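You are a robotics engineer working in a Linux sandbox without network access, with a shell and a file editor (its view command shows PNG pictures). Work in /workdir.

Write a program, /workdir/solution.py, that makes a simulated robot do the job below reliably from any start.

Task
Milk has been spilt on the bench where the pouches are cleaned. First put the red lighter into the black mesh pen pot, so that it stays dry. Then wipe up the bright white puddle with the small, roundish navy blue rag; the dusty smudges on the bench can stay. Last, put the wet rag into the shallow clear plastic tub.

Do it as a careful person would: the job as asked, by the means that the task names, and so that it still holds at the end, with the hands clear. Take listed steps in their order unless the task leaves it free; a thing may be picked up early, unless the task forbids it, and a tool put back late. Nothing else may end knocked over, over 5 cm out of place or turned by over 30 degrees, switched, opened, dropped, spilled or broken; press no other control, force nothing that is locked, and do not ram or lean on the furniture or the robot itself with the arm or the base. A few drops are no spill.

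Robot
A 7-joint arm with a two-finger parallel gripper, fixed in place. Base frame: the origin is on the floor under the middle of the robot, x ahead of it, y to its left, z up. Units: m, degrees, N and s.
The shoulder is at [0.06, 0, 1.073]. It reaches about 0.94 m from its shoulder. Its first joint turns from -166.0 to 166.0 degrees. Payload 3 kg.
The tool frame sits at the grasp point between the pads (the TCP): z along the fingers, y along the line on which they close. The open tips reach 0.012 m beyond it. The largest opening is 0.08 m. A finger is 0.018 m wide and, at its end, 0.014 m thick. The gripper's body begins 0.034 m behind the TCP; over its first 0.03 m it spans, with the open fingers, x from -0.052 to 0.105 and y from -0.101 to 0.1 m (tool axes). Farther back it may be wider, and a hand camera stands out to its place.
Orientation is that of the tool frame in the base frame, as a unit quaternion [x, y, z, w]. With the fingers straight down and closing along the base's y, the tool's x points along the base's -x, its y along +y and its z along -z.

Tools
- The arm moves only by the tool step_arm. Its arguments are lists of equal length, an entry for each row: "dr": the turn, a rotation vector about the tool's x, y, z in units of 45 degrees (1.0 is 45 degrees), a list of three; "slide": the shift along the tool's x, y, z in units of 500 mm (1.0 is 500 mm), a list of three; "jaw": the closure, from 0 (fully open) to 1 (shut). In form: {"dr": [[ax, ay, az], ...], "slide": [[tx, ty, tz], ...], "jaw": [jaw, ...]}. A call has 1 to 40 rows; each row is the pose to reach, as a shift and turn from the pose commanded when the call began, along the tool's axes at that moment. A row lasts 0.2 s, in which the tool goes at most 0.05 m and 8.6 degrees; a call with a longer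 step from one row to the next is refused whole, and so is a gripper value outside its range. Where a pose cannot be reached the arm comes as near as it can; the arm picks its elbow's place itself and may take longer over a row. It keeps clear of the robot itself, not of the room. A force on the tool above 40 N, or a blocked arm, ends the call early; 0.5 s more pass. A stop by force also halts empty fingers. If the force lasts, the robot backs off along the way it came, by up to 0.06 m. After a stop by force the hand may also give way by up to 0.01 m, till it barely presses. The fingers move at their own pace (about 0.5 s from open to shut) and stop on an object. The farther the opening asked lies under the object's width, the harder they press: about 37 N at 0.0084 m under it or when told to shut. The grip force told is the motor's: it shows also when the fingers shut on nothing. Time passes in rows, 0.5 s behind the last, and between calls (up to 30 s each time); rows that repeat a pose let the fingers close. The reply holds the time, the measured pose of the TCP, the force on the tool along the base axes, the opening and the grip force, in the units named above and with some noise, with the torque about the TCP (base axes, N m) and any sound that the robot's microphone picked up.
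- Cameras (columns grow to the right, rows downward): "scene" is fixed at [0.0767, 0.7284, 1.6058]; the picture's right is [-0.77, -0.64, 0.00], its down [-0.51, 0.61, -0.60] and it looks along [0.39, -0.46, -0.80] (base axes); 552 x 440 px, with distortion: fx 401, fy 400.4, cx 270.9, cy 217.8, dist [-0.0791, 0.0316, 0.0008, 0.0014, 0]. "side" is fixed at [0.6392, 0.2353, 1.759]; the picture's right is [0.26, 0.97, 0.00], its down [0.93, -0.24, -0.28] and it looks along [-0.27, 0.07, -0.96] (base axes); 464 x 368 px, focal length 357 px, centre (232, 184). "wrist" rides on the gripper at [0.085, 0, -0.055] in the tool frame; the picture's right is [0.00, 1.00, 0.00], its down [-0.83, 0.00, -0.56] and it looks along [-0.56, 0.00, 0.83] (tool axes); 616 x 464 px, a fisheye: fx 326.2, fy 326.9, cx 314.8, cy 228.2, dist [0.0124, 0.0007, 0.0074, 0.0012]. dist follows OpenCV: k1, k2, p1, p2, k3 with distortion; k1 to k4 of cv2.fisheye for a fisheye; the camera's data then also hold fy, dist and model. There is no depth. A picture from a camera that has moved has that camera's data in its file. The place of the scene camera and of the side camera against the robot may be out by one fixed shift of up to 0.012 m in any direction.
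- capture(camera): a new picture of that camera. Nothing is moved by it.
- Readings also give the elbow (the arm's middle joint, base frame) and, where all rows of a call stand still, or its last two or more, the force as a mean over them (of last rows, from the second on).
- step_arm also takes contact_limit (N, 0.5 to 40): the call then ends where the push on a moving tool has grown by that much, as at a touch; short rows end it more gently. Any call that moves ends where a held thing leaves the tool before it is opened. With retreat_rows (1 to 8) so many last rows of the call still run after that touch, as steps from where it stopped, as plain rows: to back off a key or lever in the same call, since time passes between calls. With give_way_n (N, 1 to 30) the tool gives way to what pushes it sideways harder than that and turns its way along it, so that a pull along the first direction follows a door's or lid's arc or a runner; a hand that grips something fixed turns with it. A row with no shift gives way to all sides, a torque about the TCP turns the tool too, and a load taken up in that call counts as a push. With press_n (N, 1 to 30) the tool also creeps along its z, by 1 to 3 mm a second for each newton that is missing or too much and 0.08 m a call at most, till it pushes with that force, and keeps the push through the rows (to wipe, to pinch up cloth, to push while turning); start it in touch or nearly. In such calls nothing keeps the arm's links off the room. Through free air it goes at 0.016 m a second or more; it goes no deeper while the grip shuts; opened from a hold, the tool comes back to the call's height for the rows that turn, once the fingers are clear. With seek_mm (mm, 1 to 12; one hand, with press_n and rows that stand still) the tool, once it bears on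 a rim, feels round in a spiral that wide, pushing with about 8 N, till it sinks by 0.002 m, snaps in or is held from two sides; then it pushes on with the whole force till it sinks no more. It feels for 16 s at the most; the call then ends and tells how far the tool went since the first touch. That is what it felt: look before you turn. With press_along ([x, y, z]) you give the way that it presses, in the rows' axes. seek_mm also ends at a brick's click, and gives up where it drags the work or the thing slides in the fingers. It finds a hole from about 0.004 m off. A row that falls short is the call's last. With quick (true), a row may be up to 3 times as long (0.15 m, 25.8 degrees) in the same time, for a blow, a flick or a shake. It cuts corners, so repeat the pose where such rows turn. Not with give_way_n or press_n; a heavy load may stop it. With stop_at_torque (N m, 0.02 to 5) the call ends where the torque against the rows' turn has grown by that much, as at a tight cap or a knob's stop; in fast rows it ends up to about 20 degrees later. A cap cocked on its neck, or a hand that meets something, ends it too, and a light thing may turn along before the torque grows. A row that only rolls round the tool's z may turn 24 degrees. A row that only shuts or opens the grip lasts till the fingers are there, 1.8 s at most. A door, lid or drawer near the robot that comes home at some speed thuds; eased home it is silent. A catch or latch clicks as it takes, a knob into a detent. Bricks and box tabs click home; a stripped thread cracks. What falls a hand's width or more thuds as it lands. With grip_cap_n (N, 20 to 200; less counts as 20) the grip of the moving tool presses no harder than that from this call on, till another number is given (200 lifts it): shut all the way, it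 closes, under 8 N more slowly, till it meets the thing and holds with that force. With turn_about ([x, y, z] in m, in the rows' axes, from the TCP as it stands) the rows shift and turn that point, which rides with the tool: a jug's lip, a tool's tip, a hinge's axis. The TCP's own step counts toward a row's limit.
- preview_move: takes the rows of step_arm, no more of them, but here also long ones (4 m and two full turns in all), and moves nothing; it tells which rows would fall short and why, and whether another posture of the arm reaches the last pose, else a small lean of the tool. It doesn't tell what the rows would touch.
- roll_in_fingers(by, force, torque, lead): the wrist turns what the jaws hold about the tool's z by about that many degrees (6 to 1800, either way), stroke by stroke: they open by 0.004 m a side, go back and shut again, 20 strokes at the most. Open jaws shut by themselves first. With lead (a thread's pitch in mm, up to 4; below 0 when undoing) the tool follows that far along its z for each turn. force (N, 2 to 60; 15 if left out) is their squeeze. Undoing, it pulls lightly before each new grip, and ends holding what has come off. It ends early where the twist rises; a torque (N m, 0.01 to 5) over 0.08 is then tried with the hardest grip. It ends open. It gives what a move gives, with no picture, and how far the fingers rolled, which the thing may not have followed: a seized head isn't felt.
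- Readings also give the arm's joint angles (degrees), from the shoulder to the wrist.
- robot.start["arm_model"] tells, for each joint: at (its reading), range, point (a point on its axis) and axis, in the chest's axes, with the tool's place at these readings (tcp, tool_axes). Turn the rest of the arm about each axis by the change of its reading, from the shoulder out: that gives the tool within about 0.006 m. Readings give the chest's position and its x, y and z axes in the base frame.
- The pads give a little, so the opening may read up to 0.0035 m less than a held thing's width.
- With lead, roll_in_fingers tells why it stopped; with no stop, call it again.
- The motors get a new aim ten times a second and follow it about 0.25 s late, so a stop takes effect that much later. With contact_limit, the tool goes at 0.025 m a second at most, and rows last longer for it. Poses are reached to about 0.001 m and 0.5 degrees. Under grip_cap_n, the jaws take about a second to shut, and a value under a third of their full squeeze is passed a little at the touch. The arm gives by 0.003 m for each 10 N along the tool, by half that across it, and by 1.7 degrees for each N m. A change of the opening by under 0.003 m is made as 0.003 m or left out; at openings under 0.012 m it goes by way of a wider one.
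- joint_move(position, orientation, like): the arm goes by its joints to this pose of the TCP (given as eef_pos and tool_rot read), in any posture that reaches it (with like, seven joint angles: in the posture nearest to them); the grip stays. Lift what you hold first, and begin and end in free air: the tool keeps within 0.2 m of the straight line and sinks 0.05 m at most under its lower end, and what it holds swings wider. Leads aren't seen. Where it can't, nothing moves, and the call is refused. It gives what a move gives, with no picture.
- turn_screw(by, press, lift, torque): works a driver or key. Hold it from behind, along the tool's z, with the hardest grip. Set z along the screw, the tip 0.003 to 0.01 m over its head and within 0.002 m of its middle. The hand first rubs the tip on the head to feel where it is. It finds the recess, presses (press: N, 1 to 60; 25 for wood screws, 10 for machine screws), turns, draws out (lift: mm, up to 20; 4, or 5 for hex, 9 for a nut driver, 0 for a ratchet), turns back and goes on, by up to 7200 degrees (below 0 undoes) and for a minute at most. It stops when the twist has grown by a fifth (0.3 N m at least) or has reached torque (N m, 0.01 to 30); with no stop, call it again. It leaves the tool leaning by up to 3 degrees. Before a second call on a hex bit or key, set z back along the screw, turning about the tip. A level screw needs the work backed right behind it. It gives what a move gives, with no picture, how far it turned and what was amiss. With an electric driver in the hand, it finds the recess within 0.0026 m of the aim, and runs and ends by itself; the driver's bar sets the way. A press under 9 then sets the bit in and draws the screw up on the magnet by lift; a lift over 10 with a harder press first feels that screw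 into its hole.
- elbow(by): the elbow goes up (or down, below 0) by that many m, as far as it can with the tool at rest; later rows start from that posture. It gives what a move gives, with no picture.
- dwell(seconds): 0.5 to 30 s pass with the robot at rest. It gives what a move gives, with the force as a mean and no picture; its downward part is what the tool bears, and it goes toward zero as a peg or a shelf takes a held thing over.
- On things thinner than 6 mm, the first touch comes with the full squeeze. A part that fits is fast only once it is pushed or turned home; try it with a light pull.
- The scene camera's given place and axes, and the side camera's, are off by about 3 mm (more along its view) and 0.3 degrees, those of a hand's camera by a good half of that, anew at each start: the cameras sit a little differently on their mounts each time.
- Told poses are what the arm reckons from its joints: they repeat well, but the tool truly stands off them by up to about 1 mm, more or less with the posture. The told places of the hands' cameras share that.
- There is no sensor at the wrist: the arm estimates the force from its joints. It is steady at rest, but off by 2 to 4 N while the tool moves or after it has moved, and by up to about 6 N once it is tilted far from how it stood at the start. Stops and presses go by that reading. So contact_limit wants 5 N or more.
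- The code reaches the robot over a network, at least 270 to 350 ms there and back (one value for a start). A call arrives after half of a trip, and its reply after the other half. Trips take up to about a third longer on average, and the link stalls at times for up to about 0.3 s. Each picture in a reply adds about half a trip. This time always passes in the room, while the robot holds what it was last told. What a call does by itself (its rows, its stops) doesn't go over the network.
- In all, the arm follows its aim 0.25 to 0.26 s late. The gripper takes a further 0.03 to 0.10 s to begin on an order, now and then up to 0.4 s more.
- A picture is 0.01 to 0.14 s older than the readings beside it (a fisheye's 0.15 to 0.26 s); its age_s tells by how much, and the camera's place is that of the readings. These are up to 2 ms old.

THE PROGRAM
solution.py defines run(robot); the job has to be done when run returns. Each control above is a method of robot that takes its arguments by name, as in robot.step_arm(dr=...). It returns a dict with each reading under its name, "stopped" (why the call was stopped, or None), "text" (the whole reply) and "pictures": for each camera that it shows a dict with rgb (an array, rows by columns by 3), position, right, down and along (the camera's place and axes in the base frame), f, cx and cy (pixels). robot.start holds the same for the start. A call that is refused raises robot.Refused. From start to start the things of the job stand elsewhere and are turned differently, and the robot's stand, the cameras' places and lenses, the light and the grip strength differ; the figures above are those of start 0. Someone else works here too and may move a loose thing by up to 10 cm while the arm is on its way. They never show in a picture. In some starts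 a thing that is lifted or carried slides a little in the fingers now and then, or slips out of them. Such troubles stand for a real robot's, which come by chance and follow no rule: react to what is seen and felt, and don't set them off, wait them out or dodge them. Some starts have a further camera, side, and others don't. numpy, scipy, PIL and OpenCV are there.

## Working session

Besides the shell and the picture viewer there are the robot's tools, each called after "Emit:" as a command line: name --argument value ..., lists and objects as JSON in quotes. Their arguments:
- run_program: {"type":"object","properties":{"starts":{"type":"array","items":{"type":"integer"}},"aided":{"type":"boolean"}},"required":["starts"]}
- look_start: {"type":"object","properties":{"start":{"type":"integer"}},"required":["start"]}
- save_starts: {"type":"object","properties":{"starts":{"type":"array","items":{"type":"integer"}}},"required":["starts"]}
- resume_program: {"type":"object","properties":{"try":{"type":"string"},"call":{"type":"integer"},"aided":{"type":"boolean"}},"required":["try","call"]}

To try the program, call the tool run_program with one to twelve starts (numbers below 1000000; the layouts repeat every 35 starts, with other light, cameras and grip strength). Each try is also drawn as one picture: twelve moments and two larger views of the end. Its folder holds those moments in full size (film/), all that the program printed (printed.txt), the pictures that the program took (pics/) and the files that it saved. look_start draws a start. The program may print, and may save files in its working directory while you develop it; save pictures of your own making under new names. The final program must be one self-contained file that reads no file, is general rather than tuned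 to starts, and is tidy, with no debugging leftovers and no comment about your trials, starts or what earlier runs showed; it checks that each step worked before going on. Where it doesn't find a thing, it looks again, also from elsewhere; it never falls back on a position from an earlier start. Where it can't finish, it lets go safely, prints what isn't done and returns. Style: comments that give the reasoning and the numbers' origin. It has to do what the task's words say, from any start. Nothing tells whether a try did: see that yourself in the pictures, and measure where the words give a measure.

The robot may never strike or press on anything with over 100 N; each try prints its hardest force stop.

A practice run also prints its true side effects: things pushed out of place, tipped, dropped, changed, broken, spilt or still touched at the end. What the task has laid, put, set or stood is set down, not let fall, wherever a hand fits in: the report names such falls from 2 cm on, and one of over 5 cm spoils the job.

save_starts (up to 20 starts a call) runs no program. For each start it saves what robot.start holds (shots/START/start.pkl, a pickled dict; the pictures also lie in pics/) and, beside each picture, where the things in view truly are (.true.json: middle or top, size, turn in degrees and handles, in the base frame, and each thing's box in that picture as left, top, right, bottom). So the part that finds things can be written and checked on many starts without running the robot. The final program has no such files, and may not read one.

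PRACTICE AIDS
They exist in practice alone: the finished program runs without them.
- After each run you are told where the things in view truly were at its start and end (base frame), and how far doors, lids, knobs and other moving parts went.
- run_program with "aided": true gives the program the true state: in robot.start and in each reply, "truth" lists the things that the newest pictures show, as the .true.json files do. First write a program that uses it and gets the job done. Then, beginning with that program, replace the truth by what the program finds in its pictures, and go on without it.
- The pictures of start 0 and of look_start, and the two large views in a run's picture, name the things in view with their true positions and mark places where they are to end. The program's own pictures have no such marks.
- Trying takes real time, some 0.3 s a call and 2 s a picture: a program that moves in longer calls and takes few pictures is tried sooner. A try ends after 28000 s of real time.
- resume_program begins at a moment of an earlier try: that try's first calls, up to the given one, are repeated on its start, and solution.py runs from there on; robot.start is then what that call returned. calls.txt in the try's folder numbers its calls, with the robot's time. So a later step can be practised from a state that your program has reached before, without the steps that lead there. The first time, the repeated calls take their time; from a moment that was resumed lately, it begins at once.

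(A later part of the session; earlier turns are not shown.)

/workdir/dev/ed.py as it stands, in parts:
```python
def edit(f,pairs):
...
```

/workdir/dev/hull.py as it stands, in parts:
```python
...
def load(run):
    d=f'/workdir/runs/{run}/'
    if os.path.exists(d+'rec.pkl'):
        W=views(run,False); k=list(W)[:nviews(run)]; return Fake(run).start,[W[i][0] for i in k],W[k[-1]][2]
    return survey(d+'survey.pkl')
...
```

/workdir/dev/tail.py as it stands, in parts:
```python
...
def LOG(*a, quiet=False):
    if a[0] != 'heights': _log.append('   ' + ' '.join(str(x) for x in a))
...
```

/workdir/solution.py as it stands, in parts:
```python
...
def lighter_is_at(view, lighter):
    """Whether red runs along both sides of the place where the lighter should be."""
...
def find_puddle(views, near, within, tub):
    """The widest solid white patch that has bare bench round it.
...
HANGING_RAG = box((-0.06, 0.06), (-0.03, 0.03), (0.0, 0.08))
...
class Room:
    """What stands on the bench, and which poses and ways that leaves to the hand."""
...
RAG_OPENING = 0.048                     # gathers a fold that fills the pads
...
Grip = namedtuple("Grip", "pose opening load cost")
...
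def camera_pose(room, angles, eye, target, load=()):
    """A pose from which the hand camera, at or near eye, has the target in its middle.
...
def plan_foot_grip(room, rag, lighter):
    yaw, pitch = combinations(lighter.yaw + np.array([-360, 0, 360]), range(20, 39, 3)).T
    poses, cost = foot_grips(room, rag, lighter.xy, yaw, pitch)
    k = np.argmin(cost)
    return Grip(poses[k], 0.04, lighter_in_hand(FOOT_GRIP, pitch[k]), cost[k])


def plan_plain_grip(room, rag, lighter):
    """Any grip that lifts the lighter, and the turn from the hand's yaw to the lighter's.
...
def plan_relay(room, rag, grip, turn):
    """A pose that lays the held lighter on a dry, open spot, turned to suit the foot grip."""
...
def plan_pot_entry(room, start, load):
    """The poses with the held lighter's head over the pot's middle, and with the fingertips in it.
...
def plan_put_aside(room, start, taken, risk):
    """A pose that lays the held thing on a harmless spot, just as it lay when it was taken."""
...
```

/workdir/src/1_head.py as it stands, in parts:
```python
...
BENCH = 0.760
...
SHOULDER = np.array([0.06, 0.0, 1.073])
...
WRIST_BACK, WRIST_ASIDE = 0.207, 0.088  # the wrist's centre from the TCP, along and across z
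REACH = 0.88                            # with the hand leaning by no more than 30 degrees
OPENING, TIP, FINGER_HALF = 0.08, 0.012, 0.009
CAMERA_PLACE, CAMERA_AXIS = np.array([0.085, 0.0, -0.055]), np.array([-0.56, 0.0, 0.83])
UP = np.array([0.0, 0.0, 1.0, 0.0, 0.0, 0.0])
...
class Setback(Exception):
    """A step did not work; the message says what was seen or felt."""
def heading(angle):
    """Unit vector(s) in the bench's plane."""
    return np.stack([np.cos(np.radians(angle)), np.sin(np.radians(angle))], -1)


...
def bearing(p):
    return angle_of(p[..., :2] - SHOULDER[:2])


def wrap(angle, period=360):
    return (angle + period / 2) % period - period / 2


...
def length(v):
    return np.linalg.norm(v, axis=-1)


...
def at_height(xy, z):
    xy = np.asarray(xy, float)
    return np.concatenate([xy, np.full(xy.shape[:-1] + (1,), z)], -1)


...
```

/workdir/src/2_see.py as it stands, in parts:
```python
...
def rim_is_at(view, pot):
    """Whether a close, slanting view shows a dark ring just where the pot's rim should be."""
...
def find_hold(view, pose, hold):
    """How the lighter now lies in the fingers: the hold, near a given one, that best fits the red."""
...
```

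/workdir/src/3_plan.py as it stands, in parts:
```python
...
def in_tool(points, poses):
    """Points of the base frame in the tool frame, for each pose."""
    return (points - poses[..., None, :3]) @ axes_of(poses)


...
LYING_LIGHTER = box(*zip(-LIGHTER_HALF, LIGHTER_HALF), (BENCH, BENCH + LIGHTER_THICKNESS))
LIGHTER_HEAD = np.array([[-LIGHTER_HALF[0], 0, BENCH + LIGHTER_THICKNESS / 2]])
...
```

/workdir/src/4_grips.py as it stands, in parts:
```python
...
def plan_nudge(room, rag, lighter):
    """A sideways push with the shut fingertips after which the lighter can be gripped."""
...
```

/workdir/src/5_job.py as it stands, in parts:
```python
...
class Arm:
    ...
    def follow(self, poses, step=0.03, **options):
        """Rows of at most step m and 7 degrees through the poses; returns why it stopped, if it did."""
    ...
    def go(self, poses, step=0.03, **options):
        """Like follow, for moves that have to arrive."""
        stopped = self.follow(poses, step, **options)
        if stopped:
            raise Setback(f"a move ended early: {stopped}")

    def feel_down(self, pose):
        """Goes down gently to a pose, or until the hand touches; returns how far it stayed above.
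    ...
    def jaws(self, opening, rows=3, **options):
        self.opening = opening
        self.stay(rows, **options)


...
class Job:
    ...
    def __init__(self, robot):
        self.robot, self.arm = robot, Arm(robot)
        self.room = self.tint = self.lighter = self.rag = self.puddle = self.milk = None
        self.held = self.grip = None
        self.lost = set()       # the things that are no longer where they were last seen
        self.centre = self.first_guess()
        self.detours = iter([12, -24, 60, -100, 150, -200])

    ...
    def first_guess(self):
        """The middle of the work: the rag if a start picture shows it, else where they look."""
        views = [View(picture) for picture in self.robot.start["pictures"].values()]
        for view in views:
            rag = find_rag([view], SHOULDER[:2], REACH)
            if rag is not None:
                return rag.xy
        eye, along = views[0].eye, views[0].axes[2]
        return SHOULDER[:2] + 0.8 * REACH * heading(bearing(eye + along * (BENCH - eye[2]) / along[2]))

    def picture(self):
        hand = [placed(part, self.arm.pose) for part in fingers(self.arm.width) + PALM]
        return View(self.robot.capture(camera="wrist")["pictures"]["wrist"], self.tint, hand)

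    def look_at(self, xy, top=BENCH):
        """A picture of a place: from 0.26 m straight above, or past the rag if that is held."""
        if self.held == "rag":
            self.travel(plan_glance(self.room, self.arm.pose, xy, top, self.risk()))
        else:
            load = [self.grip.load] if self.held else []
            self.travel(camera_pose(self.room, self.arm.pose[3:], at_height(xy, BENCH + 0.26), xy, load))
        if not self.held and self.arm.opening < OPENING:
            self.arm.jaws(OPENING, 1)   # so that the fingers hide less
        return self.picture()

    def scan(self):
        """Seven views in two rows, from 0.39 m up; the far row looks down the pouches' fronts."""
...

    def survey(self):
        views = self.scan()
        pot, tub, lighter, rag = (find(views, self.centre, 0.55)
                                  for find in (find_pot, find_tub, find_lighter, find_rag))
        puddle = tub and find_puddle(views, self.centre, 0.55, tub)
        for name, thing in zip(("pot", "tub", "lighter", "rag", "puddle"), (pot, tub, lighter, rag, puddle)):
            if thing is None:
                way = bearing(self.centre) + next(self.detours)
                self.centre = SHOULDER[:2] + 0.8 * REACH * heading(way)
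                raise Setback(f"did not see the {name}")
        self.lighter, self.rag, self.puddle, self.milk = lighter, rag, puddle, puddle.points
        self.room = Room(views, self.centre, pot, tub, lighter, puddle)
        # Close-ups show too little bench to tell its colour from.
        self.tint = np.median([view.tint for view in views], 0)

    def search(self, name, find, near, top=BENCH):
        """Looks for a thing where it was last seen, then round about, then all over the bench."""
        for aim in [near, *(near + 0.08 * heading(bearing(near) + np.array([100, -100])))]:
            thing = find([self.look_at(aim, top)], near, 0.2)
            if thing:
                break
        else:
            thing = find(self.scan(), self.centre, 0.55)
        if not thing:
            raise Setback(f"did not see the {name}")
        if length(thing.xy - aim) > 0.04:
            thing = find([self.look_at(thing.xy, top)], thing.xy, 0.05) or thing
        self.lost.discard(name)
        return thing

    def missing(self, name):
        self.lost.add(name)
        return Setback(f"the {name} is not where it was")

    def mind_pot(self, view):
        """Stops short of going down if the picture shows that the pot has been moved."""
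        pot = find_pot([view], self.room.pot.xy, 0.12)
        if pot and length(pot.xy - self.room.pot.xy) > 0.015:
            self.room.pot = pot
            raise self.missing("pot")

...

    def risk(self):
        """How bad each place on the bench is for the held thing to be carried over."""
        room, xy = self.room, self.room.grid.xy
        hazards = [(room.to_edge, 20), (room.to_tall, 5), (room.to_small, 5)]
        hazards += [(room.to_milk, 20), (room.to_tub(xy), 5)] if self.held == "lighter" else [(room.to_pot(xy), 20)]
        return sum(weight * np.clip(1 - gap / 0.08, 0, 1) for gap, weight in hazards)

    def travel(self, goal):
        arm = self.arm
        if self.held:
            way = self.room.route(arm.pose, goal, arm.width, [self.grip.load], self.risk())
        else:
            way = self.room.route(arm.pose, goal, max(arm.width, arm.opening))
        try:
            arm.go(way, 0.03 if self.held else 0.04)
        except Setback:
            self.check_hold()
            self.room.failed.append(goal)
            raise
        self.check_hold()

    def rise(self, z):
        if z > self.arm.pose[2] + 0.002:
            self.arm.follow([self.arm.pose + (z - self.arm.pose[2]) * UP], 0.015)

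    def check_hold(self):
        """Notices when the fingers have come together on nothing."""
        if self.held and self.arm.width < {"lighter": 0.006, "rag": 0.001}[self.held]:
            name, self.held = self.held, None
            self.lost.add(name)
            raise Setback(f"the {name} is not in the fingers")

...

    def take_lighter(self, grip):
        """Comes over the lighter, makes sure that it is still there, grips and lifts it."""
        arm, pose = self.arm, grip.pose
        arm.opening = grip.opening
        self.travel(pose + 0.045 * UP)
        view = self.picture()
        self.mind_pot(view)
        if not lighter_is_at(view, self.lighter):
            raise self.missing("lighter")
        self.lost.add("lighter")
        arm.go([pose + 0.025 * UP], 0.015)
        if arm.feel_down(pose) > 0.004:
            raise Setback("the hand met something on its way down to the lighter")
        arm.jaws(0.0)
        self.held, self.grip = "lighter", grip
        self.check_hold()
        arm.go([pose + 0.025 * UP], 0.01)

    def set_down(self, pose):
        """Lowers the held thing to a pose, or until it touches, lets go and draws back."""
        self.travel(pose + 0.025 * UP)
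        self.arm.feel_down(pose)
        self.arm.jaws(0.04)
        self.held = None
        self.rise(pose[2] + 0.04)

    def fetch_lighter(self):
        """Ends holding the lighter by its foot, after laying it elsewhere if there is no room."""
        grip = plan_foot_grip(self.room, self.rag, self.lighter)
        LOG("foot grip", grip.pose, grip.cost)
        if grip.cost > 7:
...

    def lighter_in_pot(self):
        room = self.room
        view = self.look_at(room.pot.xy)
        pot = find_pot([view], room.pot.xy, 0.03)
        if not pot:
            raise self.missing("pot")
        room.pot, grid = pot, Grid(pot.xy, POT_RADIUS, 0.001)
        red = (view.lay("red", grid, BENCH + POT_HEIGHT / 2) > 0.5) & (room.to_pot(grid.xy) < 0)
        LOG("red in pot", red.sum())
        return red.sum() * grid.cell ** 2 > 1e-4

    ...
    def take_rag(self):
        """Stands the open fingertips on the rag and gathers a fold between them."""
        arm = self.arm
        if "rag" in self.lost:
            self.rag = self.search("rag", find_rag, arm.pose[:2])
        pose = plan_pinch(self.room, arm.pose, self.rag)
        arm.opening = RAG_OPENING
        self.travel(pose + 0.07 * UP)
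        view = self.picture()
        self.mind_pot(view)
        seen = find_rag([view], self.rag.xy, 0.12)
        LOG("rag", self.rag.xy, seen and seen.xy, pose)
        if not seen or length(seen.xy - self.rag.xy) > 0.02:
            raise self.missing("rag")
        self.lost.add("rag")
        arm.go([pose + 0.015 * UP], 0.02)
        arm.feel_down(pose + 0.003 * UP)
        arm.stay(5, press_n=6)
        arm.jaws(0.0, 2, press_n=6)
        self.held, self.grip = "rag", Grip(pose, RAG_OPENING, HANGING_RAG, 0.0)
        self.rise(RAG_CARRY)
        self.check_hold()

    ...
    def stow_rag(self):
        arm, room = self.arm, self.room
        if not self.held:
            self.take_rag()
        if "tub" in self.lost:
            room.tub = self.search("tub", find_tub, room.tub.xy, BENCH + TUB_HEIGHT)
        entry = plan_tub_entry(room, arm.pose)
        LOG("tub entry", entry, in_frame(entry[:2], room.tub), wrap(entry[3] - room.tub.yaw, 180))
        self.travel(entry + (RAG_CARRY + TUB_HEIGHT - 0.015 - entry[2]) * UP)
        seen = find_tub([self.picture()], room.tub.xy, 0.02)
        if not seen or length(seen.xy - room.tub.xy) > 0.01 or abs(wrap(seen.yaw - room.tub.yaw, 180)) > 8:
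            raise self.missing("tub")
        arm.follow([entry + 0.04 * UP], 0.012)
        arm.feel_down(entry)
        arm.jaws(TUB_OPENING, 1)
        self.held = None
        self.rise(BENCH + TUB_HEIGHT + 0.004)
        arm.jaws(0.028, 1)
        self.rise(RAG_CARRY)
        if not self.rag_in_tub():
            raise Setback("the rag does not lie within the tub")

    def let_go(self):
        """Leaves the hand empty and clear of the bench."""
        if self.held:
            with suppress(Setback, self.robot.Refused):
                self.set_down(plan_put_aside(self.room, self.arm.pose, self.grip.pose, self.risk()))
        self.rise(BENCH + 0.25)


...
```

```bash
cd /workdir; cat src/2_see.py; cat build.py; cat dev/ed.py; cat dev/lg.sh; ls dev runs 2>/dev/null | head -80
```

```text
# ---------------------------------------------------------------------------- pictures

class Grid:
    """A level square of cells; axis 0 runs along x, axis 1 along y."""

    def __init__(self, centre, half, cell):
        ticks = np.arange(-round(half / cell), round(half / cell) + 1) * cell
        self.cell = cell
        self.xy = np.stack(np.meshgrid(centre[0] + ticks, centre[1] + ticks, indexing="ij"), -1)

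    def index(self, xy):
        return (xy - self.xy[0, 0]) / self.cell

    def read(self, values, xy):
        where = np.moveaxis(self.index(np.atleast_2d(xy)), -1, 0)
        return ndimage.map_coordinates(values, where, order=1, mode="nearest")

    def blobs(self, mask, least_area):
        """The connected parts of a mask, the largest first."""
        labels, _ = ndimage.label(mask)
        areas = np.bincount(labels.ravel())[1:] * self.cell ** 2
        return [labels == k + 1 for k in np.argsort(-areas) if areas[k] >= least_area]

    def patch(self, mask):
        return Patch(self.xy[mask].mean(0), self.xy[mask])

    def depth(self, mask):
        """How far each cell lies inside a mask."""
        return ndimage.distance_transform_edt(np.pad(mask, 1))[1:-1, 1:-1] * self.cell

    def mask(self, points):
        """The cells that hold any of the points."""
        cells = np.zeros(self.xy.shape[:2], bool)
        cells[tuple(np.clip(np.rint(self.index(points)).astype(int), 0, len(cells) - 1).T)] = True
        return cells

    def gap(self, points):
        """How far each cell lies from the nearest of the points."""
        return self.depth(~self.mask(points))


class View:
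    """A picture with its camera, sorted into colours.

    Colours are log ratios taken against the bench's own blue-grey, which cancels the
    exposure and the colour cast. Against it, neutral things (tub, pot, milk) have a
    blue-to-red ratio of about -0.16, the bench 0 +- 0.04 and the brown floor -0.55.
    """

    def __init__(self, picture, tint=None, hand=()):
        self.picture = picture
        self.eye = np.asarray(picture["position"], float)
        self.axes = np.array([picture["right"], picture["down"], picture["along"]], float)
        # The 8 keeps the grain in dark pixels from passing for colour.
        logs = np.log(cv2.GaussianBlur(np.asarray(picture["rgb"], np.float32), (0, 0), 0.8) + 8)
        self.whole, self.free = self.outside([]), self.outside(hand)
        self.tint = self._bench_tint(logs[self.free]) if tint is None else tint
        logs -= self.tint
        r, g, b = np.moveaxis(logs, -1, 0)
        blue, plain = b - r, np.abs(g - (r + b) / 2) < 0.12
        self.bench = plain & (np.abs(blue) < 0.09)
        light = logs.mean(-1)
        self.light = light - np.median(light[self.bench & self.free] if self.bench.any() else light)
        self.red = (r - g > 0.6) & (g - b < 0.3)
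        self.ruddy = (r - g > 0.25) & (g - b < 0.1)
        self.navy = (b - g > 0.27) & (g - r < b - g + 0.1) & (g - r > -0.05)
        self.vivid = (np.ptp(logs, axis=-1) > 0.9) & ~self.navy
        self.white = plain & (self.light > 0.5) & (blue < -0.07) & (blue > -0.33)
        self.grey = np.interp(blue, [-0.42, -0.3, -0.13, -0.05], [0, 1, 1, 0]) * plain
        self.uncovered = self.free & ~morph(self.vivid | self.navy | self.red, cv2.MORPH_DILATE, 2)
        self.floor = (blue < -0.35) & self.uncovered
        self.pale = np.where(self.floor, np.nan, self.light - 1.5 * blue)

    def outside(self, parts):
        """The pixels that the parts (boxes given by their points) leave free, with a margin."""
        covered = np.zeros(np.shape(self.picture["rgb"])[:2], np.uint8)
        for part in parts:
            uv = self.project(part)
            uv = uv[np.isfinite(uv[:, 0])]
            if len(uv) > 2:
                cv2.fillConvexPoly(covered, cv2.convexHull(uv.astype(np.int32)), 1)
        return ~morph(covered, cv2.MORPH_DILATE, 9)

    @staticmethod
    def _bench_tint(logs):
        """The commonest greyish colour that is not brown."""
        blue = logs[:, 2] - logs[:, 0]
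        greyish = (np.abs(logs[:, 1] - logs.mean(1)) < 0.1) & (np.abs(logs[:, 1] - np.log(90)) < 0.6)
        counts, edges = np.histogram(blue[greyish], 60, (0.0, 0.6))
        mode = edges[np.argmax(ndimage.gaussian_filter1d(counts.astype(float), 3))] + 0.005
        chosen = logs[greyish & (np.abs(blue - mode) < 0.06)]
        if not len(chosen):
            return np.zeros(3, np.float32)
        return (chosen - chosen.mean(1, keepdims=True)).mean(0)

    def project(self, points):
        """Pixels of points in the base frame, by OpenCV's lens models; NaN out of sight."""
        c = self.picture
        x, y, z = np.moveaxis((points - self.eye) @ self.axes.T, -1, 0)
        k = c.get("dist", np.zeros(5))
        off_axis = np.arctan2(np.hypot(x, y), z)
        if c.get("model") == "fisheye":
            t = off_axis ** 2
            scale = off_axis * (1 + t * (k[0] + t * (k[1] + t * (k[2] + t * k[3]))))
            scale = np.where(off_axis < 1.4, scale / (np.hypot(x, y) + 1e-12), np.nan)
            u, v = x * scale, y * scale
        else:
            z = np.where(off_axis < 0.9, z, np.nan)
            x, y = x / z, y / z
            t = x * x + y * y
            scale = 1 + t * (k[0] + t * (k[1] + t * k[4]))
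            u = x * scale + 2 * k[2] * x * y + k[3] * (t + 2 * x * x)
            v = y * scale + 2 * k[3] * x * y + k[2] * (t + 2 * y * y)
        return np.stack([c["cx"] + c["f"] * u, c["cy"] + c.get("fy", c["f"]) * v], -1)

    def sample(self, name, points, where="free"):
        """One of the colour layers at points in the base frame; NaN where it is not seen."""
        uv = np.nan_to_num(self.project(points), nan=-9).astype(np.float32)
        layer = np.where(getattr(self, where), getattr(self, name), np.nan).astype(np.float32)
        values = cv2.remap(layer, uv[..., 0], uv[..., 1], cv2.INTER_LINEAR, borderValue=np.nan)
        return values.reshape(points.shape[:-1])

    def lay(self, name, grid, z, where="free"):
        """A colour layer as it falls on a level grid."""
        return self.sample(name, at_height(grid.xy, z), where)


def mean_seen(layers):
    layers = np.array(layers)
    count = np.isfinite(layers).sum(0)
    return np.where(count > 0, np.nansum(layers, 0) / np.maximum(count, 1), np.nan).astype(np.float32)


def mosaic(views, name, grid, z, where="free"):
    """The mean of a layer over the views. Only what truly lies at height z stays sharp."""
    return mean_seen([view.lay(name, grid, z, where) for view in views])


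def outline_field(view, grid, height):
    """Arrows of length up to 1 into whatever is paler than the bench, along its outline.

    The outline of a thing with upright walls is its rim on the far side and its foot on
    the near side. Each is laid on its own level, so that they join into the ground plan.
    """
    to_eye = np.moveaxis(view.eye[:2] - grid.xy, -1, 0)
    sides = []
    for z, facing in ((BENCH + height, 1), (BENCH + 0.003, -1)):
        pale = cv2.GaussianBlur(view.lay("pale", grid, z, "uncovered"), (5, 5), 0.001 / grid.cell)
        # The tub is about 0.45 paler than the bench; a quarter of that within 2 mm is an edge.
        rise = np.array(np.gradient(pale)) * max(0.002 / grid.cell, 1) / 0.11
        size = np.hypot(*rise) + 1e-9
        sides.append(rise / size * np.tanh(size) * (facing * (rise * to_eye).sum(0) > 0))
    return np.where(np.isnan(sides).all(0), np.nan, np.nansum(sides, 0))


def mean_under(layer, stencil, factor=1.0):
    """The mean of layer * factor under a stencil at every place; it fades where under half is seen."""
    total, seen = (cv2.filter2D(a.astype(np.float32), -1, (b / stencil.sum()).astype(np.float32),
                                borderType=cv2.BORDER_CONSTANT)
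                   for a, b in ((np.nan_to_num(layer), stencil * factor), (np.isfinite(layer), stencil)))
    return total / np.maximum(seen, 0.5)


def band(distance, low, high, cell):
    """A stencil with soft edges for low < distance < high."""
    return np.clip(np.minimum(distance - low, high - distance) / cell + 0.5, 0, 1)


def peak(grid, score):
    """The best place within the arm's reach, and its score."""
    score = score * within_reach(grid.xy)
    best = np.unravel_index(np.argmax(score), score.shape)
    return grid.xy[best], float(score[best])


# ---------------------------------------------------------------------------- the things

def match_pot(views, grid):
    """A grey disc on the bench with a thin grey ring straight above it, at the rim's height."""
    edge = length(Grid((0, 0), 0.055, grid.cell).xy) - POT_RADIUS
    low, high = (mosaic(views, "grey", grid, z, "uncovered")
                 for z in (BENCH + 0.003, BENCH + POT_HEIGHT - 0.003))
    low -= mosaic(views, "white", grid, BENCH + 0.003, "uncovered")

    def ring(layer, inner, outer):
        return mean_under(layer, band(edge, inner, outer, grid.cell))

    base = ring(low, -0.01, 0.001) - ring(low, 0.001, 0.009)
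    rim = ring(high, -0.003, 0.0005) - (ring(high, 0.002, 0.006) + ring(high, -0.009, -0.005)) / 2
    xy, score = peak(grid, np.sqrt(np.maximum(base, 0) * np.maximum(rim, 0)))
    return Thing(xy, 0.0), score


def match_tub(views, grid, yaws):
    """A pale outline of the tub's shape that is grey, but not white, inside."""
    field = mean_seen([outline_field(view, grid, TUB_HEIGHT) for view in views])
    grey = (mosaic(views, "grey", grid, BENCH + 0.003, "uncovered")
            - 0.5 * mosaic(views, "white", grid, BENCH + 0.003, "uncovered"))
    best = None, 0.0
    for yaw in yaws:
        edge = box_distance(in_frame(Grid((0, 0), 0.085, grid.cell).xy, Thing(0.0, yaw)), TUB_HALF, 0.012)
        line = np.exp(-(edge / max(grid.cell, 0.0015)) ** 2)
        outline = sum(mean_under(part, line, -slope) for part, slope in zip(field, np.gradient(edge, grid.cell)))
        xy, score = peak(grid, outline * np.clip(1.5 * mean_under(grey, edge < 0), 0, 1))
        if score > best[1]:
            best = Thing(xy, float(yaw)), score
    return best


def find_pot(views, near, within):
    rough, _ = match_pot(views, Grid(near, within + 0.05, 0.002))
    pot, score = match_pot(views, Grid(rough.xy, 0.065, 0.0005))
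    LOG("pot", pot, score)
    return pot if score > 0.3 else None


def rim_is_at(view, pot):
    """Whether a close, slanting view shows a dark ring just where the pot's rim should be."""
    grid = Grid(pot.xy, 0.075, 0.001)
    edge = length(Grid((0, 0), 0.055, grid.cell).xy) - POT_RADIUS
    light = view.lay("light", grid, BENCH + POT_HEIGHT - 0.003, "uncovered")
    # How much darker than both of its sides each narrow stripe is.
    stripes = np.minimum(cv2.morphologyEx(np.nan_to_num(light), cv2.MORPH_CLOSE, disc(6)) - light, 0.5) / 0.5
    score = (mean_under(stripes, band(edge, -0.002, 0.001, grid.cell))
             - mean_under(stripes, band(edge, 0.004, 0.008, grid.cell)))
    xy, score = peak(grid, score * (length(grid.xy - pot.xy) < 0.025))
    LOG("rim", xy - pot.xy, score)
    return score > 0.3 and length(xy - pot.xy) < 0.012


def find_tub(views, near, within):
    rough, _ = match_tub(views, Grid(near, within + 0.08, 0.003), range(0, 180, 6))
    if rough is None:
        return None
    tub, score = match_tub(views, Grid(rough.xy, 0.1, 0.001), rough.yaw + np.arange(-5, 6))
    LOG("tub", tub, score)
    return tub if score > 0.3 else None


def likeness_to_head(view, end):
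    """How much one end of the lighter's body looks like its head.

    A black key and a metal hood lie side by side beyond that end, and the pale label stops
    short of it.
    """
    def light(along, across):
        xy = end.xy + combinations(along, across) @ heading(np.array([end.yaw, end.yaw + 90]))
        return np.nan_to_num(view.sample("light", at_height(xy, BENCH + LIGHTER_THICKNESS))).mean()

    dark, bright = sorted(light([0.037, 0.04, 0.043], [side * 0.004, side * 0.007]) for side in (-1, 1))
    return min(-dark, 0.4) + min(bright - dark, 1) / 2 - 2 * light([0.021, 0.023, 0.025], [-0.003, 0, 0.003])


def lighters_in(view, grid):
    """Red bars of the lighter's size, each with its yaw from the head to the foot."""
    z = BENCH + LIGHTER_THICKNESS / 2
    red = view.lay("red", grid, z)
    hidden = morph(np.isnan(red), cv2.MORPH_DILATE, 2)
    for blob in grid.blobs(morph(red > 0.5, cv2.MORPH_CLOSE, 0.003 / grid.cell), 3e-4):
        centre, sides, yaw = cv2.minAreaRect(grid.xy[blob].astype(np.float32) * 1000)
        centre, sides = np.array(centre) / 1000, np.array(sides) / 1000
        # Seen aslant, the top and the flanks stick out past the outline at mid height.
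        ways = heading(np.array([yaw, yaw + 90]))
        ends = (ways @ (centre - view.eye[:2]))[:, None] + sides[:, None] * [-0.5, 0.5]
        ends += np.abs(ends) * [0.5, -0.5] * LIGHTER_THICKNESS / (view.eye[2] - z)
        centre, sides = view.eye[:2] + ends.mean(1) @ ways, ends[:, 1] - ends[:, 0]
        if hidden[blob].any() or abs(sides.max() - LIGHTER_BODY) > 0.01 or not 0.008 < sides.min() < 0.032:
            continue
        yaw += 90 * (sides[1] > sides[0])
        yaw = min(yaw, yaw + 180, key=lambda way: likeness_to_head(view, Thing(centre, way)))
        LOG("bar", centre, sides, likeness_to_head(view, Thing(centre, yaw + 180)) - likeness_to_head(view, Thing(centre, yaw)), quiet=True)
        yield Thing(centre - heading(yaw) * (LIGHTER_HALF[0] - LIGHTER_BODY / 2), wrap(yaw))


def find_lighter(views, near, within):
    """The bar that most views agree on; a red stripe higher up shifts from view to view."""
    grid = Grid(near, within + 0.05, 0.0007 if within < 0.2 else 0.0015)
    seen = [(bar, view) for view in views for bar in lighters_in(view, grid)]

    def merit(item):
        bar, view = item
        return sum(length(bar.xy - other.xy) < 0.01 for other, _ in seen) - length(bar.xy - view.eye[:2])

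    return max(seen, key=merit)[0] if seen else None


def lighter_is_at(view, lighter):
    """Whether red runs along both sides of the place where the lighter should be."""
    grid = Grid(lighter.xy, 0.05, 0.001)
    red = in_frame(grid.xy[view.lay("red", grid, BENCH + LIGHTER_THICKNESS) > 0.5], lighter)
    red = red[box_distance(red, LIGHTER_HALF) < 0.006]
    if len(red) * grid.cell ** 2 < 3e-4:
        return False
    low, high = np.percentile(red, [1, 99], axis=0)
    LOG("lighter at", low, high)
    return high[0] - low[0] > LIGHTER_BODY - 0.01 and high[0] > 0.033 and abs(low[1] + high[1]) < 0.011


def find_hold(view, pose, hold):
    """How the lighter now lies in the fingers: the hold, near a given one, that best fits the red."""
    face = Grid((0, 0), 0.04, 0.0005).xy.reshape(-1, 2)[::6]
    edge = box_distance(face, [LIGHTER_BODY / 2, LIGHTER_HALF[1]])
    face, sign = face[np.abs(edge) < 0.003], -np.sign(edge[np.abs(edge) < 0.003].round(6))
    face = at_height(face + [LIGHTER_HALF[0] - LIGHTER_BODY / 2, 0], BENCH + LIGHTER_THICKNESS / 2)
    steps = combinations(*(np.linspace(-r, r, 5) for r in (0.012, 0.003, 0.008)), [0], range(-60, 61, 15), [0])
    for scale in 0.6 ** np.arange(6):
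        holds = hold + scale * steps
        red = view.sample("red", placed(in_tool(face, holds), pose), "whole")
        score = np.nan_to_num(red) @ sign / (sign > 0).sum()
        hold = holds[np.argmax(score)]
    LOG("hold", hold, score.max())
    return hold if score.max() > 0.55 else None


def find_rag(views, near, within, z=BENCH + 0.003):
    """The largest navy patch within the arm's reach."""
    grid = Grid(near, within + RAG_RADIUS, 0.003)
    layers = [np.where(view.lay("vivid", grid, z) > 0.5, np.nan, view.lay("navy", grid, z))
              for view in views]
    navy = morph(mean_seen(layers) > 0.55, cv2.MORPH_OPEN, 2)
    for blob in grid.blobs(navy, 12e-4):
        if within_reach(grid.patch(blob).xy):
            return grid.patch(blob)
    return None


def find_puddle(views, near, within, tub):
    """The widest solid white patch that has bare bench round it.

    Dust is speckled and lets the bench's blue through, chalk is narrow, and the glare
    in the tub and the white cloths further back are not ringed by bench.
    """
    grid = Grid(near, within, 0.002)
    white, bench = mosaic(views, "white", grid, BENCH, "uncovered"), mosaic(views, "bench", grid, BENCH, "uncovered")
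    best, widest = None, 0.018
    for blob in grid.blobs(white > 0.6, 6e-4):
        points = grid.xy[blob]
        ring = morph(blob, cv2.MORPH_DILATE, 8) & ~morph(blob, cv2.MORPH_DILATE, 3)
        width = grid.depth(blob).max() * np.nan_to_num(bench[ring]).mean()
        LOG("white", points.mean(0), len(points) * 4e-2, width, quiet=True)
        if (width > widest and np.ptp(points, axis=0).max() < 0.16
                and within_reach(points).all()
                and box_distance(in_frame(points.mean(0), tub), TUB_HALF) > 0):
            best, widest = grid.patch(blob), width
    return best


def find_bench(views, grid, inside):
    """The cells of the bench top: those round a point of it where no view sees the floor."""
    layers = np.array([view.lay("floor", grid, BENCH) for view in views])
    floor = morph((layers > 0.5).any(0) | np.isnan(layers).all(0), cv2.MORPH_OPEN, 0.015 / grid.cell)
    labels, _ = ndimage.label(~floor)
    return labels == labels[grid.mask(inside)].max()


def silhouette(view, lighter):
    """The pixels that may show something tall, and not the bench or the floor."""
    metre = view.picture["f"] / (view.eye[2] - BENCH)
    ends = lighter.xy + LIGHTER_HALF[0] * heading(lighter.yaw + np.array([-15, 15, 165, 195]))
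    # Besides its bright cloth a pouch has dull red piping, black ends and dark windows.
    # Of the shadows on the bench, only the last 0.01 m under a pouch is as dark as these.
    cloth = (view.vivid | view.ruddy) & view.outside([at_height(ends, BENCH)])
    dark = morph((view.light < -0.55) & ~view.navy & ~view.floor, cv2.MORPH_OPEN, 1)
    labels, _ = ndimage.label(morph(cloth | dark, cv2.MORPH_CLOSE, 0.005 * metre))
    pouches = (np.bincount(labels.ravel(), cloth.ravel()) > (0.02 * metre) ** 2)[labels]
    # Stripes and zips are grey like the bench, but lie between cloth.
    pouches = ndimage.binary_fill_holes(morph(pouches, cv2.MORPH_CLOSE, 0.03 * metre))
    # Strong colour bleeds by a pixel or two.
    return morph(pouches, cv2.MORPH_ERODE, 1) | view.vivid | dark | (view.light > 0.65)


def carve_heights(views, grid, ground, lighter):
    """How high the other things stand over each cell of the ground.

    A point is empty if some view sees bench or floor through it. What is left is a hull
    round the pouches and bottles that errs on the large side. 0.2 m is above them all.
    """
    for view in views:
        view.solid = silhouette(view, lighter)
    levels, layers = np.arange(0.01, 0.2, 0.01), [ground]
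    for level in levels:
        solid = np.array([view.lay("solid", grid, BENCH + level) for view in views])
        # A point that hardly any view shows counts as taken only if the one under it is.
        layers.append(ground & ~(solid < 0.5).any(0) & (((solid >= 0.5).sum(0) > 1) | layers[-1]))
    taken = np.array([morph(layer, cv2.MORPH_OPEN, 0.013 / grid.cell) for layer in layers[1:]])
    # Where the shadows of two things cross, a ghost floats in the air; real things stand.
    parts, _ = ndimage.label(taken)
    taken &= np.isin(parts, parts[:3])
    return (taken * (levels[:, None, None] + 0.005)).max(0)
import glob,sys,re
s='\n\n'.join(open(f).read().rstrip('\n')+'\n' for f in sorted(glob.glob('/workdir/src/[1-9]_*.py')))
if 'final' in sys.argv: s=''.join(l for l in s.splitlines(True) if not l.strip().startswith('LOG('))
else: s+=open('/workdir/dev/tail.py').read()
compile(s,'s','exec'); open('/workdir/solution.py','w').write(s); print(len(s.splitlines()),'lines')
def edit(f,pairs):
    f='/workdir/src/'+f; s=open(f).read()
    for p in pairs:
        if len(p)==2:
            assert s.count(p[0])==1,(f,p[0],s.count(p[0])); s=s.replace(p[0],p[1])
        else:
            a=s.index(p[0]); b=s.index(p[1],a+1) if p[1] else len(s); s=s[:a]+p[2]+s[b:]
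    open(f,'w').write(s)
#!/bin/bash
# lg.sh run from-pattern [count]
sed -n "/$2/,\$p" /workdir/runs/$1/log.txt | grep -v -e 'cheapest look 0' -e '^   bar' -e '^   white' | sed -e "s/{'camera': 'wrist'}//; s/Thing(xy=array//; s/step_ //; s/np.float64//g; s/contact_limit/cl/" | cut -c1-165 | head -${3:-40}
dev:
a.png
b.png
base0.py
c.png
cam.py
ed.py
feat.py
hull.py
lg.sh
mc.py
mont.py
off.py
pics.py
replay.py
room.py
rows.py
show.py
solid.py
t1.py
t2.py
t3.py
t4.py
t5.py
tail.py
tr.py

runs:
002_start0
003_start0
004_start0
005_start0
006_start0
006_start5
007_start1
007_start10
007_start11
007_start19
007_start41
007_start43
007_start44
007_start49
007_start5
007_start50
007_start51
007_start7
009_start0
009_start51
010_start0
010_start19
010_start51
011_start1
011_start10
011_start11
011_start19
011_start5
011_start7
012_start12
012_start13
012_start14
012_start15
012_start2
012_start3
012_start4
012_start5
012_start6
012_start7
012_start8
012_start9
013_start5
```

```bash
cd /workdir/dev; cat > /tmp/e.py <<'EOF'
from ed import edit
edit('1_head.py',[('REACH = 0.88                            # with the hand leaning by no more than 30 degrees\n',
 'REACH = 0.88                            # with the hand leaning by no more than 30 degrees\nEASY_REACH = 0.75                       # with the hand nearly upright\n')])
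edit('5_job.py',[
('        self.centre = self.first_guess()\n','        self.doubted = {}       # where a close look last failed to show each of them\n        self.centre = self.first_guess()\n'),
('SHOULDER[:2] + 0.8 * REACH * heading(bearing(eye','SHOULDER[:2] + EASY_REACH * heading(bearing(eye'),
('            load = [self.grip.load] if self.held else []\n',''),
('at_height(xy, BENCH + 0.26), xy, load))','at_height(xy, BENCH + 0.26), xy, self.load()))'),
('    def survey(self):','    def search(self','''    def survey(self):
        views = self.scan()
        for _ in range(3):
            pot, tub, lighter, rag = (find(views, self.centre, 0.55)
                                      for find in (find_pot, find_tub, find_lighter, find_rag))
            # What every view shows at a slant of over 25 degrees gets one from above as well.
            remote = [thing.xy for thing in (pot, tub, lighter)
                      if thing and min(length(view.eye[:2] - thing.xy) for view in views) > 0.18]
            for xy in remote:
                self.arm.follow([camera_pose(None, self.arm.pose[3:], at_height(xy, BENCH + 0.39), xy)], 0.045)
                views.append(self.picture())
            if not remote:
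                break
        puddle = tub and find_puddle(views, self.centre, 0.55, tub)
        for name, thing in zip(("pot", "tub", "lighter", "rag", "puddle"), (pot, tub, lighter, rag, puddle)):
            if thing is None:
                self.centre = SHOULDER[:2] + EASY_REACH * heading(bearing(self.centre) + next(self.detours))
                raise Setback(f"did not see the {name}")
        self.lighter, self.rag, self.puddle, self.milk = lighter, rag, puddle, puddle.points
        self.room = Room(views, self.centre, pot, tub, lighter, puddle)
        # Close-ups show too little bench to tell its colour from.
        self.tint = np.median([view.tint for view in views], 0)

'''),
('    def mind_pot(self, view):','''    def expect(self, name, thing, seen):
        """Stops short of going down if the last look does not show a thing in its place.

        That look is cramped by the hand. Once a search with a clear view has found the
        thing in that very place again, it is the search that counts.
        """
        if not seen and length(thing.xy - self.doubted.get(name, np.inf)) > 0.008:
            self.doubted[name] = thing.xy
            raise self.missing(name)

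    def mind_pot(self, view):'''),
('    def risk(self):','''    def load(self):
        """What the fingers hold, as points of the tool frame."""
        if self.held == "lighter":
            return [in_tool(LYING_LIGHTER, self.grip.hold)]
        return [HANGING_RAG] if self.held else []

    def risk(self):'''),
('arm.width, [self.grip.load], self.risk())','arm.width, self.load(), self.risk())'),
('    def take_lighter(self, grip):','    def lighter_in_pot','''    def reach_lighter(self, pose, opening):
        """Comes over the lighter, makes sure that it is still there, and goes down to the pose."""
        arm = self.arm
        arm.opening = opening
        self.travel(pose + 0.045 * UP)
        view = self.picture()
        self.mind_pot(view)
        self.expect("lighter", self.lighter, lighter_is_at(view, self.lighter))
        self.lost.add("lighter")
        arm.go([pose + 0.025 * UP], 0.015)
        if arm.feel_down(pose) > 0.004:
            self.room.failed.append(pose)
            raise Setback("the hand met something on its way down to the lighter")

    def take_lighter(self, grip):
        self.reach_lighter(grip.pose, grip.opening)
        self.arm.jaws(0.0)
        self.held, self.grip = "lighter", grip
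        self.check_hold()
        self.arm.go([grip.pose + 0.025 * UP], 0.01)

    def nudge_lighter(self, nudge):
        self.reach_lighter(nudge.start, 0.0)
        self.arm.follow([nudge.end], 0.005)
        self.rise(nudge.end[2] + 0.04)

    def fetch_lighter(self):
        """Ends holding the lighter by its foot. Where there is no room for that, it is moved first."""
        room, rag = self.room, self.rag
        foot = plan_foot_grip(room, rag, self.lighter)
        for _ in range(3):
            LOG("foot grip", foot.pose, foot.cost)
            if foot.cost < 7:       # about that of passing 0.008 m from the hull
                break
            other = plan_plain_grip(room, rag, self.lighter)
            if other.cost > 4:
                other = min(other, plan_nudge(room, rag, self.lighter), key=lambda plan: plan.cost)
            LOG("other", other)
            if foot.cost <= other.cost + 5:     # more handling has its own risks
                break
            if isinstance(other, Grip):
                spot = plan_relay(room, rag, other)
                self.take_lighter(other)
                self.set_down(spot)
            else:
                self.nudge_lighter(other)
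            self.lighter = self.search("lighter", find_lighter, self.arm.pose[:2])
            foot = plan_foot_grip(room, rag, self.lighter)
        if not np.isfinite(foot.cost):
            raise Setback("found no room for the hand at the lighter")
        self.take_lighter(foot)

    def come_over_pot(self):
        """Brings the lighter's head over the pot, however it has slid in the fingers on the way.

        Returns the poses over the pot and in it.
        """
        arm, room = self.arm, self.room
        for _ in range(3):
            over, inside = plan_pot_entry(room, arm.pose, self.grip.hold)
            LOG("entry", inside)
            self.travel(over)
            view = self.picture()
            self.expect("pot", room.pot, rim_is_at(view, room.pot))
            hold = find_hold(view, arm.pose, self.grip.hold)
            # The picture places the head to within about 0.008 m.
            if hold is None or length(np.ptp(in_tool(LIGHTER_HEAD, np.array([hold, self.grip.hold])), axis=0)) < 0.012:
                break
            self.grip = self.grip._replace(hold=hold)
        return over, inside

    def lower_into_pot(self):
        arm = self.arm
        over, inside = self.come_over_pot()
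        above = arm.feel_down(inside)
        self.check_hold()
        if above > 0.012:
            arm.follow([over], 0.015)
            self.lost.add("pot")
            self.put_aside()
            raise Setback("the hand met something on its way into the pot")
        # Open, the fingers could jam in the rim and lift the pot, so they narrow again first.
        width = arm.width
        arm.jaws(width + 0.007)
        self.held = None
        arm.jaws(width + 0.003, 1)
        self.rise(inside[2] + 0.06)

'''),
('    def check_hold(self):','''    def set_down(self, pose):
        """Lowers the held thing to a pose, or until it touches, lets go and draws back."""
        self.travel(pose + 0.025 * UP)
        self.arm.feel_down(pose)
        self.arm.jaws(0.04)
        self.held = None
        self.rise(pose[2] + 0.04)

    def put_aside(self):
        self.set_down(plan_put_aside(self.room, self.arm.pose, self.grip.pose, self.risk()))

    def check_hold(self):'''),
('Grip(pose, RAG_OPENING, HANGING_RAG, 0.0)','Grip(pose, RAG_OPENING, None, 0.0)'),
('''        if not seen or length(seen.xy - self.rag.xy) > 0.02:
            raise self.missing("rag")
''','''        self.expect("rag", self.rag, seen and length(seen.xy - self.rag.xy) < 0.02)
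'''),
('''        if not seen or length(seen.xy - room.tub.xy) > 0.01 or abs(wrap(seen.yaw - room.tub.yaw, 180)) > 8:
            raise self.missing("tub")
''','''        self.expect("tub", room.tub, seen and length(seen.xy - room.tub.xy) < 0.01
                    and abs(wrap(seen.yaw - room.tub.yaw, 180)) < 8)
'''),
('''                self.set_down(plan_put_aside(self.room, self.arm.pose, self.grip.pose, self.risk()))
        self.rise(BENCH + 0.25)''','''                self.put_aside()
        self.rise(BENCH + 0.25)'''),
])
EOF
PYTHONPATH=. python /tmp/e.py && cd .. && python build.py && python -m pyflakes solution.py 2>/dev/null | head; cat dev/tail.py; cat dev/replay.py
```

```text
1439 lines


import pickle, time, traceback
np.set_printoptions(precision=4, suppress=True, linewidth=200)
_log = []
def LOG(*a, quiet=False):
    if a[0] != 'heights': _log.append('   ' + ' '.join(str(x) for x in a))
class _Rec:
    def __init__(s, r): s.r = r; s.start = r.start; s.Refused = r.Refused; s.calls = []
    def __getattr__(s, n):
        def f(**k):
            try: o = getattr(s.r, n)(**k)
            except s.r.Refused as e:
                s.calls.append((n, k, str(e))); _log.append(f'{n} REFUSED {e}'); raise
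            s.calls.append((n, k, o))
            x = {a: b for a, b in k.items() if a not in ('dr', 'slide', 'jaw', 'press_along', 'position', 'orientation', 'like')}
            if 'eef_pos' in o:
                _log.append(f"{len(s.calls)} {n[:5]} {len(k.get('jaw', []))} {x or ''} t{o['clock']} p{o['eef_pos']} F{o['contact_force']} w{o['grip_width']}/{o['finger_force']} q{np.round(o['joint angles']).astype(int).tolist()} {o['stopped'] or ''} {o.get('sound') or o.get('heard') or ''}")
            else: _log.append(f'{len(s.calls)} {n} {x}')
            return o
        return f
_run = run
def run(robot):
    r = _Rec(robot)
    try: _run(r)
    except Exception: print(traceback.format_exc()[-900:])
    finally:
        open('log.txt', 'w').write('\n'.join(_log) + '\n'); pickle.dump((r.start, r.calls), open('rec.pkl', 'wb'))
_print = print
def print(*a): _log.append('>> ' + ' '.join(map(str, a))); _print(*a)
from off import *
class End(Exception): pass
class Fake:
    class Refused(Exception): pass
    def __init__(s,run):
        s.start,s.calls=pickle.load(open(glob.glob(f'/workdir/runs/{run}/rec.pkl')[0],'rb')); s.i=0
    def __getattr__(s,n):
        def f(**k):
            if s.i>=len(s.calls) or s.calls[s.i][0]!=n: raise End(s.i,n)
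            s.i+=1; return s.calls[s.i-1][2]
        return f
def nviews(run): return 6 if run<'012' else 7
def views(run,tint=True):
    """{call number: (View, last reading, truth)}"""
    r=Fake(run); out={}; last=r.start; T={}; t=None
    for i,(n,k,o) in enumerate(r.calls,1):
        if not isinstance(o,dict): continue
        T=T|{x['name']:x for x in o.get('truth',[])}
        if 'eef_pos' in o: last=o
        if n=='capture' and 'wrist' in o['pictures']:
            out[i]=(View(o['pictures']['wrist'],t,boxes(last)),last,T)
            if len(out)==nviews(run) and tint: t=np.median([v[0].tint for v in out.values()],0)
    return out
```

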